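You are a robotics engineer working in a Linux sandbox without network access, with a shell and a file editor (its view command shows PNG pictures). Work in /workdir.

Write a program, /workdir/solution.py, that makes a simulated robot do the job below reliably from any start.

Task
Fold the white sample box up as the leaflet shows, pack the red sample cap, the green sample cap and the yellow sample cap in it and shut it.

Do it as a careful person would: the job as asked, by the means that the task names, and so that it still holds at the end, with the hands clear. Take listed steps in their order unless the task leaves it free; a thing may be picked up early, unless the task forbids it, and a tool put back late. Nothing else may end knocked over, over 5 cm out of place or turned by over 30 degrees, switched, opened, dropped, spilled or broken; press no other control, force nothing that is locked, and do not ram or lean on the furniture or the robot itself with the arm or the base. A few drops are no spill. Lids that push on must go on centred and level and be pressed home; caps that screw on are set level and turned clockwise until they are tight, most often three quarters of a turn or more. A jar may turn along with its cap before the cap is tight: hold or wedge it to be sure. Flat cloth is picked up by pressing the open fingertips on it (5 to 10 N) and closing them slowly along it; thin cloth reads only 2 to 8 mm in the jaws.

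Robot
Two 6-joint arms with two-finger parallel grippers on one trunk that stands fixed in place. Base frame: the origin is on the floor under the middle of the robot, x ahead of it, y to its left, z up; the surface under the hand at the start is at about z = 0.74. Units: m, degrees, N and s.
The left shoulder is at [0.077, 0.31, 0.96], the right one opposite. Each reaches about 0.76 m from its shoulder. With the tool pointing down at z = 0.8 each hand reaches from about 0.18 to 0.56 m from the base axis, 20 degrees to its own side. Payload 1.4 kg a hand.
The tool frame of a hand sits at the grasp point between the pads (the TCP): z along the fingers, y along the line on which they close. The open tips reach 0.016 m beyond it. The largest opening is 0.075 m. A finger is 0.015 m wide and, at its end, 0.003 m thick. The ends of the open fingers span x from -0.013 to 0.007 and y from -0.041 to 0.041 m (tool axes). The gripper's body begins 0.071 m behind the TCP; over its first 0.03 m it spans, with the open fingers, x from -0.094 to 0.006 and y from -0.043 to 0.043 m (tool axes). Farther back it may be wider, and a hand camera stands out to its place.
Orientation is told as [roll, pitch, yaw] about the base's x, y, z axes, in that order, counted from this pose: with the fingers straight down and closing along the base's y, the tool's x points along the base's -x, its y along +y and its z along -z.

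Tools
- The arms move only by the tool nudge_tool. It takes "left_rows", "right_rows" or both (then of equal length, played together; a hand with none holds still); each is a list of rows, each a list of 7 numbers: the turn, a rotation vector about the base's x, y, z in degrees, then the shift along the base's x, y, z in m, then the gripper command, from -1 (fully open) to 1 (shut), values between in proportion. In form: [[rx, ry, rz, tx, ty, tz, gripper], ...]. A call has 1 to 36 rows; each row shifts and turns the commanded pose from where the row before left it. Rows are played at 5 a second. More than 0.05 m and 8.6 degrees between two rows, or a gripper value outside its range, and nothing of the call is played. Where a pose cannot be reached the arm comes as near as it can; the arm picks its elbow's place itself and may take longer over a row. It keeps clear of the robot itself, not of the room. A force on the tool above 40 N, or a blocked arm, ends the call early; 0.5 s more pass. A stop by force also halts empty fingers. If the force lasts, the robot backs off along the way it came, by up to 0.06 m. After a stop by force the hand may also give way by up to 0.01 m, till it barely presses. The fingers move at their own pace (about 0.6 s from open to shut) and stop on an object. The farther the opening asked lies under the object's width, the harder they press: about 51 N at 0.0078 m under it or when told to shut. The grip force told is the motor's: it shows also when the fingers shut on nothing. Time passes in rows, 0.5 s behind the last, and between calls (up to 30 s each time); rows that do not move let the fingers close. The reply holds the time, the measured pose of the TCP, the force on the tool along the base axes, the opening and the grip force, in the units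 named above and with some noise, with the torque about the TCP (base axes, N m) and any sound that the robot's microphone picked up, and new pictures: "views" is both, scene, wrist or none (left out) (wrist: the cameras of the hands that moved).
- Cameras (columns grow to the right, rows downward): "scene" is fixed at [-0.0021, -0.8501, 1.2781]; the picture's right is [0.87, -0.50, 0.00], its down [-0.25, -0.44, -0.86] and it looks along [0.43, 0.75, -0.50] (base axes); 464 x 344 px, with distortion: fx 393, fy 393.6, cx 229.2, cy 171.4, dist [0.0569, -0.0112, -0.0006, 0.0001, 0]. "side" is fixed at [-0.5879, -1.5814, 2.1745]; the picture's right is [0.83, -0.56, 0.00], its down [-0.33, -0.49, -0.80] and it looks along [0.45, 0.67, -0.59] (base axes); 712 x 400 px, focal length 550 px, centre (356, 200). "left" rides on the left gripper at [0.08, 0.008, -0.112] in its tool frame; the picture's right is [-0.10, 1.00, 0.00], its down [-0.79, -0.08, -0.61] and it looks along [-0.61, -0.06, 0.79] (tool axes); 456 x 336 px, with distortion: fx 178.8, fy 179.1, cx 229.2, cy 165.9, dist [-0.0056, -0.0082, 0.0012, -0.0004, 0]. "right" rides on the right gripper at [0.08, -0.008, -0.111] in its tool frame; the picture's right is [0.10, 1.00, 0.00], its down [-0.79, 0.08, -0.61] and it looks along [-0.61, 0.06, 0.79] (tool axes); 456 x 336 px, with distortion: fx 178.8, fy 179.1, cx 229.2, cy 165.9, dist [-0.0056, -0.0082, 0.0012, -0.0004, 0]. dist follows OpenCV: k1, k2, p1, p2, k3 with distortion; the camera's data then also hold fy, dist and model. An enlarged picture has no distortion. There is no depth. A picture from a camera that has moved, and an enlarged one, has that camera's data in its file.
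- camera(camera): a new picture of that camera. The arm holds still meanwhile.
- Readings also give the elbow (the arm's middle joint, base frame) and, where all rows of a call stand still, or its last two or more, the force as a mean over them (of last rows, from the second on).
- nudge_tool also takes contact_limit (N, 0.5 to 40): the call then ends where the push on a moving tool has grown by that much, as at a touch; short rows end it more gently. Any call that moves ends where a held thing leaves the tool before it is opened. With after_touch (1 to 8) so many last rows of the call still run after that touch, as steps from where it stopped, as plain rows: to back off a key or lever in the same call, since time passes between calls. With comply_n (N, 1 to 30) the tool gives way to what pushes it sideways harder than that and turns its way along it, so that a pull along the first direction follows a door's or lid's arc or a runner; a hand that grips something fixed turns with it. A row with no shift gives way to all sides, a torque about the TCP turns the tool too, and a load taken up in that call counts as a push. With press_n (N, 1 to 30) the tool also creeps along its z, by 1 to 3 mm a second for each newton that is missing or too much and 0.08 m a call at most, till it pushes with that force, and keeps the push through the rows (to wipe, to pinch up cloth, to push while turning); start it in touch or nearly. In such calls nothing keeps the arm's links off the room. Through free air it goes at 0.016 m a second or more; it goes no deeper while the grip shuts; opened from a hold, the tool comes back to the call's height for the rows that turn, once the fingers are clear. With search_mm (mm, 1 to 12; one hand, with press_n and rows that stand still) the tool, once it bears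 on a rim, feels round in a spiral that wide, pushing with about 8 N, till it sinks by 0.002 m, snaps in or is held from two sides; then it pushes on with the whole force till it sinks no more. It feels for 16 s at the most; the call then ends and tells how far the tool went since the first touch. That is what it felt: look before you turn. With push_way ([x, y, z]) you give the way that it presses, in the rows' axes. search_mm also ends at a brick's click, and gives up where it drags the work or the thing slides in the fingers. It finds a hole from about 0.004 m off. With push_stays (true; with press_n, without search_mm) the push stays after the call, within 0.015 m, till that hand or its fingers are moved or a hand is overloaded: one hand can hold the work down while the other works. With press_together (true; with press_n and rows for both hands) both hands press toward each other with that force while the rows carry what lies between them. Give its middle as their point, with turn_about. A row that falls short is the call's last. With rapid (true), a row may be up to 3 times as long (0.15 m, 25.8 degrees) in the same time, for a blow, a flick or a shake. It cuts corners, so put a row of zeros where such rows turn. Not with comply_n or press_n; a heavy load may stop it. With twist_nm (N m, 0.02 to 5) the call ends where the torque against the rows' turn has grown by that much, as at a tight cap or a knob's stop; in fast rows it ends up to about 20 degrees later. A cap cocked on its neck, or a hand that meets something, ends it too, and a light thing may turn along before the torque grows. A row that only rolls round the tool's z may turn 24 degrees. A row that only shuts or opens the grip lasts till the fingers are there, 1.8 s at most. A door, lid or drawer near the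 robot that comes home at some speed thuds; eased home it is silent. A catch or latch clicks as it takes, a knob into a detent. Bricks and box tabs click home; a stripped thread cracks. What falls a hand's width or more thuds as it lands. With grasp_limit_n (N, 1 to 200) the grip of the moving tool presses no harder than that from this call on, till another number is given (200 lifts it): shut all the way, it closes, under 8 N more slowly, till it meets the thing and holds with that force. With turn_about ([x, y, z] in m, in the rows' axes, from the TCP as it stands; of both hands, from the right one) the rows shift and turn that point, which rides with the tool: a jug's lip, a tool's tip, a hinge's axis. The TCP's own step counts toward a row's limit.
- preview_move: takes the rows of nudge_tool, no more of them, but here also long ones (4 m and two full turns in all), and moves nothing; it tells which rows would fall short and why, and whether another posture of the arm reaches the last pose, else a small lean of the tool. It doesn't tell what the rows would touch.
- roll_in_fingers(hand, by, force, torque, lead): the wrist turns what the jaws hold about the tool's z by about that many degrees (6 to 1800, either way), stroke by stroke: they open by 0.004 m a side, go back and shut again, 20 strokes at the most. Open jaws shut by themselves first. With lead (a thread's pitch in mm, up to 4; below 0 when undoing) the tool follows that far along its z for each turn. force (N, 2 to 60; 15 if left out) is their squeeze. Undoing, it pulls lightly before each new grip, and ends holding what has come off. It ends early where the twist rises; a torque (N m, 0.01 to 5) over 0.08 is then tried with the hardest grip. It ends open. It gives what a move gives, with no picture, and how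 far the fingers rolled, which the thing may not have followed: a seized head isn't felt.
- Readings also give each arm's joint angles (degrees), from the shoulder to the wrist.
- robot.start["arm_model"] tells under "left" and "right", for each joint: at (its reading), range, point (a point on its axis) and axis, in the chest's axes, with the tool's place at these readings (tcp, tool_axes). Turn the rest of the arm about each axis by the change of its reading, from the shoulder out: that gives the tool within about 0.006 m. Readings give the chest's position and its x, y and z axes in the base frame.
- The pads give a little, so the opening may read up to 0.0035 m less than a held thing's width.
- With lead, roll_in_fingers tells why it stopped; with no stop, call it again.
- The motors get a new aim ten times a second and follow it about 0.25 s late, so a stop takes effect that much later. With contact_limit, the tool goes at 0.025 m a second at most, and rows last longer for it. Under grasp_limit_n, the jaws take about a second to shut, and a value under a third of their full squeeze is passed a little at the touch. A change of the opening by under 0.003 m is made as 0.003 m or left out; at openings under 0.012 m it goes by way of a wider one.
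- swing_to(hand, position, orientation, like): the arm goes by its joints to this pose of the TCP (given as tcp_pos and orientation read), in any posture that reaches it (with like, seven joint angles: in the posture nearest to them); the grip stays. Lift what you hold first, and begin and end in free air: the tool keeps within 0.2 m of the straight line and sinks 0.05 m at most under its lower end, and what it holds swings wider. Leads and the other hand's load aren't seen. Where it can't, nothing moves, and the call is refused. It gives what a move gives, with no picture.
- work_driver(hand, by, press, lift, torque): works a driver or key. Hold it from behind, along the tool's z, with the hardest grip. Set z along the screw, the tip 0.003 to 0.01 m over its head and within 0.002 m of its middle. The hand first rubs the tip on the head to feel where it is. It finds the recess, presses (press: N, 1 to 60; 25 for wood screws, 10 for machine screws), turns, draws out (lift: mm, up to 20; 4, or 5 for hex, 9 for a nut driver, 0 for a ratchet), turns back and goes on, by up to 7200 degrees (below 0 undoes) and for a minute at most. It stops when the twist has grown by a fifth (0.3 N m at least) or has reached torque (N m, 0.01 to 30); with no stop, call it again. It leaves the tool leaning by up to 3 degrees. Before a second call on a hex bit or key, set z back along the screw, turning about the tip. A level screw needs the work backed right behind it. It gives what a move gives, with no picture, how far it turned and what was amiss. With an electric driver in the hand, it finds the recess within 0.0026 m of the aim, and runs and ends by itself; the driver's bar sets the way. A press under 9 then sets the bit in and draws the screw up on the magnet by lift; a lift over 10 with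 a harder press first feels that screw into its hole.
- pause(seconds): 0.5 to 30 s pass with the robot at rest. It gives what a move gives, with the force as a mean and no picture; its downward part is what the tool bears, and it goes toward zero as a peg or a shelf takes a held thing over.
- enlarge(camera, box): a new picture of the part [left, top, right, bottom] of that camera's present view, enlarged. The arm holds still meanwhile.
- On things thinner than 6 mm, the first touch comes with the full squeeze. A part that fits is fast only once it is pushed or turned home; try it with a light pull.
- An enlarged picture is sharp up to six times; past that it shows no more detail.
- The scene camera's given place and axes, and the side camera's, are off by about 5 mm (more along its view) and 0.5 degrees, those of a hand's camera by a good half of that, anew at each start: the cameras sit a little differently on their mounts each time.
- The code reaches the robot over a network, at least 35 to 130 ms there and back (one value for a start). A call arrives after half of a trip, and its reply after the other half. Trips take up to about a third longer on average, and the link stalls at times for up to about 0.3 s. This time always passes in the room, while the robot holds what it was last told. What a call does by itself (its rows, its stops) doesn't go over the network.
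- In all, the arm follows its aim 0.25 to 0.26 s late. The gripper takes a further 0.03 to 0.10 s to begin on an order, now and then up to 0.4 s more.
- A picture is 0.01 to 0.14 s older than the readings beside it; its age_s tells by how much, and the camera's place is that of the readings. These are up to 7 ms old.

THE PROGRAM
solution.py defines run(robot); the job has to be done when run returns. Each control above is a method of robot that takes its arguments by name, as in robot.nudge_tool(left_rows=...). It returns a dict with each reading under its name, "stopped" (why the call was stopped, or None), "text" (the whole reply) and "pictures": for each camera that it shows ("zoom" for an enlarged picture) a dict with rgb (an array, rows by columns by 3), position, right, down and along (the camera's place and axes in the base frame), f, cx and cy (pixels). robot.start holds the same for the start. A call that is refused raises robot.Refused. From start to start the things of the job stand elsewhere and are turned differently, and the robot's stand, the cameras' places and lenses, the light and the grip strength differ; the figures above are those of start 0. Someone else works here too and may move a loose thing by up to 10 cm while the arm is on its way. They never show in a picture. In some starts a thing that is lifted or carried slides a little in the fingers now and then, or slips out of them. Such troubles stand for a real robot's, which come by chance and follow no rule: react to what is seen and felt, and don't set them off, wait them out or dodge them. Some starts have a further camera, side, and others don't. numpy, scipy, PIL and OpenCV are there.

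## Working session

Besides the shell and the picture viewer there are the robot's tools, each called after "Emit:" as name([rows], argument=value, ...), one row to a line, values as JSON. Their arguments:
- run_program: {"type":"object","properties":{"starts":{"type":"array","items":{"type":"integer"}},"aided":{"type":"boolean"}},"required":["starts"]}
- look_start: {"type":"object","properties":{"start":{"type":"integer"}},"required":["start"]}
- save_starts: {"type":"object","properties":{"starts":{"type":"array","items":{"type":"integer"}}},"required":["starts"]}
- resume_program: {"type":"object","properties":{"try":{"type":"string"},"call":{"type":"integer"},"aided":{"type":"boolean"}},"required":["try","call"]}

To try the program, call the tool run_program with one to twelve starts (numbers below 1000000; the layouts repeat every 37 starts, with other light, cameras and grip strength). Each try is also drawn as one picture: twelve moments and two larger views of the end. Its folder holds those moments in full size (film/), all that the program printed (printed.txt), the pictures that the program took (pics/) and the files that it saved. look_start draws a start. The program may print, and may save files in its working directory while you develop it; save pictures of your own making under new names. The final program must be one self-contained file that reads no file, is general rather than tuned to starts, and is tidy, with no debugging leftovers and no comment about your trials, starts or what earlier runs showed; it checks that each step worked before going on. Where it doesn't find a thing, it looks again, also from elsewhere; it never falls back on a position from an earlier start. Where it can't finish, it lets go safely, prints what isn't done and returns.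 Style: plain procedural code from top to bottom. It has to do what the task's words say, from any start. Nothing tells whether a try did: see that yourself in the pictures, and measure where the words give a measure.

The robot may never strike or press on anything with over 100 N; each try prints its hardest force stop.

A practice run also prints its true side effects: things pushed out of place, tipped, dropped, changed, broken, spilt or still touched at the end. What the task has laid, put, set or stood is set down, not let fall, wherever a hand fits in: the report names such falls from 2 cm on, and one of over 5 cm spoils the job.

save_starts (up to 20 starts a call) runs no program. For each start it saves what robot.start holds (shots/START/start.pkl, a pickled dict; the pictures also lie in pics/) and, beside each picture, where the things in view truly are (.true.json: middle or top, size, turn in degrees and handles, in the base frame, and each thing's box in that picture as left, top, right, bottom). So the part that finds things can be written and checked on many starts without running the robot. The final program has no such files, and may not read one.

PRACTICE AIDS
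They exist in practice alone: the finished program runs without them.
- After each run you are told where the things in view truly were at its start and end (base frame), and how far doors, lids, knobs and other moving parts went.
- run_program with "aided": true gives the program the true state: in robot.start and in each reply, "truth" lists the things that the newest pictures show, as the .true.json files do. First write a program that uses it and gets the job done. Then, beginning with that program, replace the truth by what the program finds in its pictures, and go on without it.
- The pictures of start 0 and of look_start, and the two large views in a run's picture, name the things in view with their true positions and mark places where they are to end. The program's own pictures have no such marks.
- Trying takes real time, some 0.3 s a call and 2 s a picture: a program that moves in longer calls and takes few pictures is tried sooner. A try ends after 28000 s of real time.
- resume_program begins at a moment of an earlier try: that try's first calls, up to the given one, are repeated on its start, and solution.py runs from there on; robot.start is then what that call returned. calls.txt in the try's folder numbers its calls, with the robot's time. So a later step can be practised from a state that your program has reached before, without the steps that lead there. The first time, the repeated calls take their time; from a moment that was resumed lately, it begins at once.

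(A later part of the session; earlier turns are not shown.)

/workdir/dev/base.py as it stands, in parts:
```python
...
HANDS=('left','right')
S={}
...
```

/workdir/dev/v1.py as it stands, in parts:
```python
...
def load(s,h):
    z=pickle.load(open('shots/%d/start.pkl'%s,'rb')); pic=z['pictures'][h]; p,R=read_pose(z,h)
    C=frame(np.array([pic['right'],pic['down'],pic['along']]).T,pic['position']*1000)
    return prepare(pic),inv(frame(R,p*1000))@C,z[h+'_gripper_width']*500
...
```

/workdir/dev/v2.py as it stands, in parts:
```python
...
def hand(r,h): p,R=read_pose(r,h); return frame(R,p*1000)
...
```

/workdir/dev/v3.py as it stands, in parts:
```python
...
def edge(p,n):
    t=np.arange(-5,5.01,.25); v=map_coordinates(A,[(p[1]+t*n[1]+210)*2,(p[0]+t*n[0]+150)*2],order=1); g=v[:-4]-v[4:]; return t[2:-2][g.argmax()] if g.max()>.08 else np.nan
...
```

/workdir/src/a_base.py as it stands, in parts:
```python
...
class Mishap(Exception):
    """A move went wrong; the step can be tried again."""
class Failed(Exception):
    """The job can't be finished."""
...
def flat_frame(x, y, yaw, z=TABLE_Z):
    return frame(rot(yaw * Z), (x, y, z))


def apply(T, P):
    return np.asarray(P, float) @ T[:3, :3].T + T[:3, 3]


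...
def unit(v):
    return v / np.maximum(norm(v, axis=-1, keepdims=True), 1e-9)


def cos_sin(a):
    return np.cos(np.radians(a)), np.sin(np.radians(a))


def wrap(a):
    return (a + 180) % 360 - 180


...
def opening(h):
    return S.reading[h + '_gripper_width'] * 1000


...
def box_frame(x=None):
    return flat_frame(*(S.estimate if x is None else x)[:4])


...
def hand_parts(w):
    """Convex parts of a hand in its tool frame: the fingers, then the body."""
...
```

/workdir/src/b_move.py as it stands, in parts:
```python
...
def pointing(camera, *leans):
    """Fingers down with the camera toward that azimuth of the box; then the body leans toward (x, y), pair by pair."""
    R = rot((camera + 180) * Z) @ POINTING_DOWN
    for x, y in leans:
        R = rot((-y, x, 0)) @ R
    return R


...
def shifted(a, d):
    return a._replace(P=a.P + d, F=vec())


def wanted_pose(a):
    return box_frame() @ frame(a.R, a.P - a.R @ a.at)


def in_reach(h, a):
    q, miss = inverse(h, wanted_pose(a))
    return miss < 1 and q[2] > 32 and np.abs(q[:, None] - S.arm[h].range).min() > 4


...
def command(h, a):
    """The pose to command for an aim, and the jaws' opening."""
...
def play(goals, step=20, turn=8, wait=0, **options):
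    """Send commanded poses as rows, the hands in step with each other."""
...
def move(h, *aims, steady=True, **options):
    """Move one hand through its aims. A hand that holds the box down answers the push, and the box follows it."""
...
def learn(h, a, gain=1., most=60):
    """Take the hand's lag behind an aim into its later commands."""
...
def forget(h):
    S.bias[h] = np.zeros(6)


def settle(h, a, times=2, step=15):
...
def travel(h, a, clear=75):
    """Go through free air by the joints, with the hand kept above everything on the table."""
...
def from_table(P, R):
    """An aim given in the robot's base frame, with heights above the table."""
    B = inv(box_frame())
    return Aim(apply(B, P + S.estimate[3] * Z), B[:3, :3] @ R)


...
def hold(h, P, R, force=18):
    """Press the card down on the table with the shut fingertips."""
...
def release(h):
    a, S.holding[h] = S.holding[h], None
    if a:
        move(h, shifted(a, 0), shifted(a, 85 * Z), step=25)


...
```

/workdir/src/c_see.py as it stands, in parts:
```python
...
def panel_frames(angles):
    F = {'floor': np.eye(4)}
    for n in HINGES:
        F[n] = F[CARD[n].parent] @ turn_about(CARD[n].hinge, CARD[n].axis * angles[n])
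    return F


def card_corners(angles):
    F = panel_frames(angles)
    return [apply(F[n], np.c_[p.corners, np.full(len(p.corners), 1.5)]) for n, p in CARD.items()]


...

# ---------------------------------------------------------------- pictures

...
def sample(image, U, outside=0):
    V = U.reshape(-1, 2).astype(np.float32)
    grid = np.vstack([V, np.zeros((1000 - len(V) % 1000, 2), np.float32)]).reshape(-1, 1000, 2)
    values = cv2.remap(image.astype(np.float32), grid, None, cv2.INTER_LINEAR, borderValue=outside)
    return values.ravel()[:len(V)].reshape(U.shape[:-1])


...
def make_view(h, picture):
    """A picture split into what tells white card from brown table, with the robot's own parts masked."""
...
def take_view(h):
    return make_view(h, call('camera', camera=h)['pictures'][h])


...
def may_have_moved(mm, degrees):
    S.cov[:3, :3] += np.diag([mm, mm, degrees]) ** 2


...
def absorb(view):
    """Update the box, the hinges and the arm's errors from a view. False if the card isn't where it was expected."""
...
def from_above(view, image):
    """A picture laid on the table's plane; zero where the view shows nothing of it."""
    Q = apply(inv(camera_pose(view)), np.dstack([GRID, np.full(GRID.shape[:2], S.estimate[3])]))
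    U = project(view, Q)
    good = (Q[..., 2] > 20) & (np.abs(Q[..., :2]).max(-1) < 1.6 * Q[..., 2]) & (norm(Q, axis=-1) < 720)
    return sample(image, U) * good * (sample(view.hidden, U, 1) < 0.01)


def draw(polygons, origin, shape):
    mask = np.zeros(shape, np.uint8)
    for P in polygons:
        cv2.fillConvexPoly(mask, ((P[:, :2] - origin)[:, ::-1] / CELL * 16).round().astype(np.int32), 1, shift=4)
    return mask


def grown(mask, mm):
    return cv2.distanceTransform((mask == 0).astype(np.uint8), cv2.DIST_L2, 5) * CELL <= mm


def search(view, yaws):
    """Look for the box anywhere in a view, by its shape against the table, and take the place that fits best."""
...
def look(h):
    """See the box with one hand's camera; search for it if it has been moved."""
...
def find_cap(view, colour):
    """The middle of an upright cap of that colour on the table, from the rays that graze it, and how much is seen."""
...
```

```bash
cd /workdir; cat > src/d_table.py <<'EOF'


# ---------------------------------------------------------------- the table, and moving things about on it

def overlook(h, y, x=270):
    travel(h, from_table(vec(x, y, 205), POINTING_DOWN)._replace(w=75))
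    return take_view(h)


def find_box(views):
    """Fit the box in the views where it was last known, or else wherever it is."""
    may_have_moved(12, 4)
    for yaws in (None, np.arange(0, 360, 5)):
        for view in views:
            if absorb(view) if yaws is None else search(view, yaws):
                return sum(absorb(v) for v in views if v is not view) + 1
    return 0


def placed(polygons, B):
    return draw([apply(B, P) for P in polygons], GRID[0, 0], GRID.shape[:2]) > 0


def near(point, mm):
    return norm(GRID - point[:2], axis=-1) < mm


def value_at(image, P):
    return sample(image, (P[..., :2] - GRID[0, 0])[..., ::-1] / CELL)


def distance_to(mask):
    return cv2.distanceTransform((mask == 0).astype(np.uint8), cv2.DIST_L2, 5) * CELL


def see_caps(views):
    """Take each cap's place from the view that shows it best; the colours that were seen."""
    seen = []
    for colour in COLOURS:
        middle, share = max((find_cap(view, colour) for view in views), key=lambda found: found[1])
        if share > 0.45:
            S.caps[colour] = middle
            seen.append(colour)
    return seen


def survey():
    """Find the box, the caps, the table's edges and where it is bare."""
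    views = [make_view(h, S.robot.start['pictures'][h]) for h in HANDS[::-1]]
    for x in (270, 340):
        views += [overlook('left', 330, x), overlook('right', -80, x), overlook('right', -330, x), overlook('left', 80, x)]
        if not find_box(views):
            continue
        card = placed(card_corners(S.angle), box_frame())
        bare = grown(card, 10) | (sum(from_above(view, view.brown) for view in views) > 0.5)
        bare = cv2.morphologyEx(bare.astype(np.uint8), cv2.MORPH_OPEN, np.ones((3, 3), np.uint8))
        labels = cv2.connectedComponents(bare)[1]
        S.bare = labels == np.median(labels[card])
        S.edge = np.median(GRID_X[S.bare.argmax(0)][S.bare.sum(0) > 30])
        S.right_end = np.median(GRID_Y[S.bare.argmax(1)][S.bare.sum(1) > 100])
        if len(see_caps(views)) == len(COLOURS):
            break
    else:
        raise Failed('the box and the three caps were not all found')
    for middle in S.caps.values():
        S.bare |= near(middle, 52) & (GRID[..., 0] > S.edge)
    x = max(370, S.edge + 162) if S.edge < 260 else max(390, S.edge + 75)
    y = np.clip(S.right_end + 375, -175, -125)
    lane = ~S.bare & (GRID[..., 0] > max(S.edge + 15, x - 140)) & (GRID[..., 0] < x + 140) & (GRID[..., 1] > 100)
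    left_end = GRID_Y[cv2.morphologyEx(lane.astype(np.uint8), cv2.MORPH_OPEN, np.ones((5, 5), np.uint8)).any(0).argmax()]
    S.tray_spot, S.packing_spot = vec(x, y, 180), vec(x, y + 135, 180)
    S.lid_spot = vec(x, np.clip(left_end - 200, -25, 30), 180)


def spot_error(spot):
    return norm(S.estimate[:2] - spot[:2]), abs(wrap(S.estimate[2] - spot[2]))


def is_at(spot, mm, degrees):
    return norm(S.estimate[:2] - spot[:2]) < mm and abs(wrap(S.estimate[2] - spot[2])) < degrees


def between(a, b, t):
    """A pose of the card on its way from a to b, turning about its middle."""
    middle = 80 * Y
    yaw = a[2] + t * wrap(b[2] - a[2])
    p = (1 - t) * apply(flat_frame(*a), middle) + t * apply(flat_frame(*b), middle) - rot(yaw * Z) @ middle
    return vec(*p[:2], yaw)


def stations(goal):
    """The poses by which the card gets to a goal; a wide turn is made over the table's front edge."""
    start = S.estimate[:3].copy()
    turn = wrap(goal[2] - start[2])
    if abs(turn) < 60:
        return [start, goal]
    pivot = vec(max(310, S.edge + 65), -170)
    yaws = start[2] + np.linspace(0, turn, int(abs(turn) / 40) + 2)[:-1]
    return [start] + [vec(*(pivot - rot(yaw * Z) @ (80 * Y))[:2], yaw) for yaw in yaws] + [goal]


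def needed_room():
    """Where no cap's middle may be: on the card's way to the spot for folding, and where the hands work there."""
    poses = stations(S.tray_spot)
    room = np.zeros(GRID.shape[:2], bool)
    for a, b in zip(poses, poses[1:]):
        for t in np.linspace(0, 1, 8):
            room |= placed(card_corners(S.angle), flat_frame(*between(a, b, t)))
    lanes = [np.array([(-x, y, 0), (x, y, 0), (x, 400, 0), (-x, 400, 0)]) for x, y in ((205, -200), (135, -275))]
    return grown(room, CAP_RADIUS + 15) | placed(lanes, flat_frame(*S.tray_spot))


def from_shoulder(h, P):
    return norm((P - S.arm[h].points[0])[..., :2], axis=-1)


def toward_shoulder(h, P, turn=0, lean=0):
    """An orientation in the base frame with the camera toward the shoulder, turned from there, leaning its way."""
    d = S.arm[h].points[0][:2] - P[:2]
    return rot((np.degrees(np.arctan2(d[1], d[0])) + turn) * Z) @ pointing(0, (lean, 0))


def drag_points(a, b):
    """A point of the card for each hand that lies flat on the table and within reach at both poses."""
    F = panel_frames(S.angle)
    P = np.array([(x, y, 3) for x in np.arange(-120, 121, 20) for y in np.arange(-180, 341, 20)], float)
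    flat = [(P[:, :2] @ p.normals.T < p.offsets - 8).all(1) for n, p in CARD.items() if F[n][2, 2] > 0.998]
    P = P[np.any(flat, 0)]
    if len(flat) < len(CARD):
        P = P[(np.abs(P[:, 0]) < 25) & (np.abs(np.abs(P[:, 1]) - 91) > 45)]
    ends = np.array([apply(flat_frame(*pose), P) for pose in (a, b)])
    off = ((ends[..., 0] < S.edge + 25) | (ends[..., 1] < S.right_end + 25)).any(0)
    cost = {}
    for h in HANDS:
        far = from_shoulder(h, ends)
        cost[h] = (np.maximum(far - 470, 0) + 2 * np.maximum(260 - far, 0)).max(0) + 1000 * (off | (far > 640).any(0))
    apart = norm(P[:, None] - P, axis=-1)
    beside = (ends[:, :, None, 1] - ends[:, None, :, 1]).min(0)
    total = (cost['left'][:, None] + cost['right'] + 0.3 * np.maximum(330 - apart, 0)
             + 3 * np.maximum(180 - apart, 0) + 3 * np.maximum(130 - beside, 0))
    i, j = np.unravel_index(total.argmin(), total.shape)
    if total[i, j] > 500:
        raise Failed('the hands cannot reach the card to move it')
    return {'left': P[i], 'right': P[j]}


def drag(goal, force=7):
    """Slide the card over the table under a fingertip of each hand."""
    points, poses = drag_points(S.estimate[:3], goal), {}
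    for h in HANDS:
        release(h)
    for h, P in points.items():
        ends = np.array([apply(flat_frame(*pose), P) for pose in (S.estimate[:3], goal)])
        lean = np.interp(from_shoulder(h, ends).max(), [440, 640], [0, 32])
        poses[h] = toward_shoulder(h, ends.mean(0), 0, lean)
    for h in HANDS[::-1]:
        hold(h, points[h], box_frame()[:3, :3].T @ poses[h], force)
    start, goals = S.estimate[:3].copy(), {h: [] for h in HANDS}
    ways = {h: apply(flat_frame(*goal), P) - apply(flat_frame(*start), P) for h, P in points.items()}
    for t in np.linspace(0, 1, int(max(map(norm, ways.values())) / 10) + 2):
        S.estimate[:3] = between(start, goal, t)
        B = box_frame()[:3, :3].T
        for h in HANDS:
            S.holding[h] = Aim(points[h], B @ poses[h], F=force * (0.35 * B @ unit(ways[h]) - Z))
            goals[h].append(command(h, S.holding[h]))
    may_have_moved(8, 2)
    play(goals, wait=1)
    for h in HANDS:
        learn(h, S.holding[h], 0.8)
    play({h: [command(h, S.holding[h])] for h in HANDS}, step=6, wait=1)
    for h in HANDS:
        forget(h)
    aims, S.holding = S.holding, dict.fromkeys(HANDS)
    for part in (lambda a: a._replace(F=-force * Z), lambda a: shifted(a, 0), lambda a: shifted(a, 90 * Z)):
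        play({h: [command(h, part(a))] for h, a in aims.items()})
    look('right')


def carry(goal):
    """Slide the folded tray by its front wall."""
    release('right')
    a = Aim(vec(0, -88.3, 30), pointing(0, (10, -3)), 36)
    travel('left', shifted(a, 60 * Z))
    look('left')
    settle('left', shifted(a, 40 * Z))
    move('left', a, wait=1)
    a = a._replace(w=0)
    move('left', a, wait=5, grasp_limit_n=20)
    if not 4 < opening('left') < 16:
        raise Mishap('the front wall is not in the jaws')
    start, goals = S.estimate[:3].copy(), []
    for t in np.linspace(0, 1, 8)[1:]:
        S.estimate[:3] = start + t * vec(*(goal - start)[:2], wrap(goal[2] - start[2]))
        goals.append(command('left', a._replace(F=-Z)))
    may_have_moved(5, 3)
    play({'left': goals}, step=15, wait=1)
    settle('left', a)
    a = a._replace(w=36)
    move('left', a, wait=3, grasp_limit_n=200)
    move('left', shifted(a, 70 * Z))
    look('left')


def obstacles(but):
    """Distances to all that stands on the table but one cap, and to what is taller than a cap."""
    tall = cv2.morphologyEx((~S.bare & (GRID[..., 0] > S.edge + 10)).astype(np.uint8), cv2.MORPH_OPEN, np.ones((3, 3), np.uint8))
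    tall = (tall > 0) | placed([P for P in card_corners(S.angle) if P[:, 2].max() > 25], box_frame())
    caps = [near(middle, CAP_RADIUS) for colour, middle in S.caps.items() if colour != but]
    return distance_to(np.any(caps + [tall], 0)), distance_to(tall)


def cap_grip(colour, middle, z, lean):
    """The aim round a cap at that place with the most room for the fingers; None where it is out of reach."""
    low, tall = obstacles(colour)
    fingers = np.vstack([A[:4] * t + A[4:] * (1 - t) for A in hand_parts(72)[:4] for t in np.linspace(0, 1, 4)])
    best, most = None, -np.inf
    for turn in range(-90, 91, 10):
        a = from_table(vec(*middle, z), toward_shoulder('left', middle, turn, lean))
        P = apply(wanted_pose(a), np.vstack([fingers, CAMERA_BODY])) - S.estimate[3] * Z
        room = min(value_at(low, P[P[:, 2] < 32]).min(), value_at(tall, P[P[:, 2] < 64]).min(), 22) - abs(turn) / 15
        if room > most and in_reach('left', a) and in_reach('left', shifted(a, 75 * Z)):
            best, most = a, room
    return best


def see_cap(colour, *aims):
    """Where a cap is now, seen with the left hand from these aims in turn or else from above the table."""
    for a in aims:
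        travel('left', a)
        if colour in see_caps([take_view('left')]):
            return S.caps[colour]
    for x, y in ((270, S.caps[colour][1]), (270, 300), (340, 60), (400, 200), (300, -60)):
        if colour in see_caps([overlook('left', np.clip(y, -60, 380), x)]):
            return S.caps[colour]
    raise Failed('the %s cap is nowhere to be seen' % colour)


def hover(colour, grip):
    """Bring the hand over a cap until the cap is seen where the hand is; `grip` gives the aim for a place."""
    for _ in range(4):
        before = S.caps[colour]
        a = grip(before)
        if a is None:
            raise Mishap('the %s cap is out of reach' % colour)
        if norm(see_cap(colour, shifted(a, 70 * Z)) - before) < 12:
            return a._replace(P=a.P + box_frame()[:3, :3].T @ vec(*(S.caps[colour] - before)))
    raise Mishap('the %s cap is not where it was seen' % colour)


def pull_cap(colour):
    """Draw a far cap nearer with a fingertip inside it."""
    def inside(middle):
        d = unit(vec(*(S.arm['left'].points[0][:2] - middle)))
        for lean in range(20, 56, 5):
            R = rot(lean * np.cross(Z, d)) @ toward_shoulder('left', middle, 90)
            a = from_table(vec(*middle, 3) - 8 * d, R)
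            if in_reach('left', a) and in_reach('left', shifted(a, 70 * Z)):
                return a

    a = hover(colour, inside)
    middle, room = S.caps[colour], obstacles(colour)[0]
    ways = np.array([length * vec(*cos_sin(turn)) for turn in range(90, 271, 10) for length in range(30, 181, 15)])
    gaps = value_at(room, vec(*middle) + ways[:, None] * np.linspace(0.3, 1, 8)[:, None]).min(1) - CAP_RADIUS
    way = ways[(np.maximum(from_shoulder('left', vec(*middle) + ways), 520) - 12 * np.minimum(gaps, 15)
                + 0.1 * norm(ways, axis=1)).argmin()]
    d = box_frame()[:3, :3].T @ way
    settle('left', shifted(a, 35 * Z))
    move('left', a._replace(F=-2 * Z), step=8, wait=1)
    move('left', a._replace(P=a.P + d, F=unit(d) - 2 * Z), step=10, wait=1)
    move('left', shifted(a, d), shifted(a, d + 70 * Z), step=12)
    S.caps[colour] = middle + way[:2]


def move_cap(colour, place, height):
    """Take a cap, carry it at that height to the place that `place()` gives, and set it down."""
    if from_shoulder('left', S.caps[colour]) > 590:
        return pull_cap(colour)
    goal, floor = place()
    lean = np.interp(max(from_shoulder('left', p) for p in (S.caps[colour], goal)), [430, 590], [6, 25])
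    a = hover(colour, lambda middle: cap_grip(colour, middle, 7, lean))._replace(w=75)
    goal, floor = place()
    b = cap_grip(colour, goal, 7 + floor, lean)
    if b is None:
        raise Mishap('the place for the %s cap is out of reach' % colour)
    settle('left', shifted(a, 32 * Z))
    move('left', a, step=10, wait=1)
    move('left', a._replace(w=0), wait=6, grasp_limit_n=12)
    if not 50 < opening('left') < 63:
        raise Mishap('the %s cap is not in the jaws' % colour)
    move('left', shifted(a, height * Z)._replace(w=0), step=15)
    travel('left', shifted(b, height * Z), clear=height)
    S.caps[colour] = goal
    settle('left', shifted(b, max(32, height - 25) * Z))
    settle('left', shifted(b, 8 * Z), times=1, step=10)
    move('left', b._replace(F=-Z), step=4, wait=1)
    b = b._replace(w=70)
    move('left', b, wait=3, grasp_limit_n=200)
    move('left', shifted(b, 75 * Z), step=15)
    see_caps([take_view('left')])


def caps_in_the_way():
    room = needed_room()
    return [colour for colour, middle in S.caps.items() if value_at(room, middle) > 0.5]


def put_aside(colour):
    def place():
        gap = np.minimum(obstacles(colour)[0], GRID[..., 0] - S.edge + 15) - CAP_RADIUS
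        far = from_shoulder('left', GRID)
        cost = (0.1 * norm(GRID - S.caps[colour], axis=-1) - np.minimum(gap, 35) + 10 * np.maximum(12 - gap, 0)
                + 0.5 * np.maximum(far - 480, 0) + np.maximum(270 - far, 0) + 1000 * (grown(needed_room(), 12) | ~S.bare))
        if cost.min() > 200:
            raise Failed('there is no room to put the %s cap aside' % colour)
        return GRID[np.unravel_index(cost.argmin(), cost.shape)], 0

    move_cap(colour, place, 36)
EOF
python3 - <<'EOF'
import re
s=open('/workdir/src/d_table.py').read()
s=s.replace('''def spot_error(spot):
    return norm(S.estimate[:2] - spot[:2]), abs(wrap(S.estimate[2] - spot[2]))


''','')
s=s.replace("return norm((P - S.arm[h].points[0])[..., :2], axis=-1)","return norm(P[..., :2] - S.arm[h].points[0][:2], axis=-1)")
open('/workdir/src/d_table.py','w').write(s)
EOF
cat runs/072_start2/calls.txt | head -3; python3 - <<'EOF'
import pickle
z=pickle.load(open('/workdir/shots/2/start.pkl','rb')); print([k for k in z]); print(z['pictures']['left'].keys())
h=pickle.load(open('/workdir/runs/050_start2/hist.pkl','rb')); print(h[227]['r'].keys())
EOF
```

```text
1 2.0 s nudge_tool
2 5.3 s nudge_tool
3 7.9 s nudge_tool
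['stopped', 'text', 'clock', 'left_tcp_pos', 'left_orientation', 'left_contact_force', 'left_ft_torque', 'left_gripper_width', 'left_grasp_force', 'left_joint angles', 'left_elbow', 'right_tcp_pos', 'right_orientation', 'right_contact_force', 'right_ft_torque', 'right_gripper_width', 'right_grasp_force', 'right_joint angles', 'right_elbow', 'chest position', 'chest axes', 'pictures', 'arm_model']
dict_keys(['position', 'right', 'down', 'along', 'f', 'cx', 'cy', 'fy', 'dist', 'model', 'age_s', 'rgb'])
dict_keys(['stopped', 'clock', 'left_tcp_pos', 'left_orientation', 'left_contact_force', 'left_ft_torque', 'left_gripper_width', 'left_grasp_force', 'left_joint angles', 'left_elbow', 'right_tcp_pos', 'right_orientation', 'right_contact_force', 'right_ft_torque', 'right_gripper_width', 'right_grasp_force', 'right_joint angles', 'right_elbow', "left joints allow a turn about the tool's z of", 'chest position', 'chest axes', 'heard'])
```

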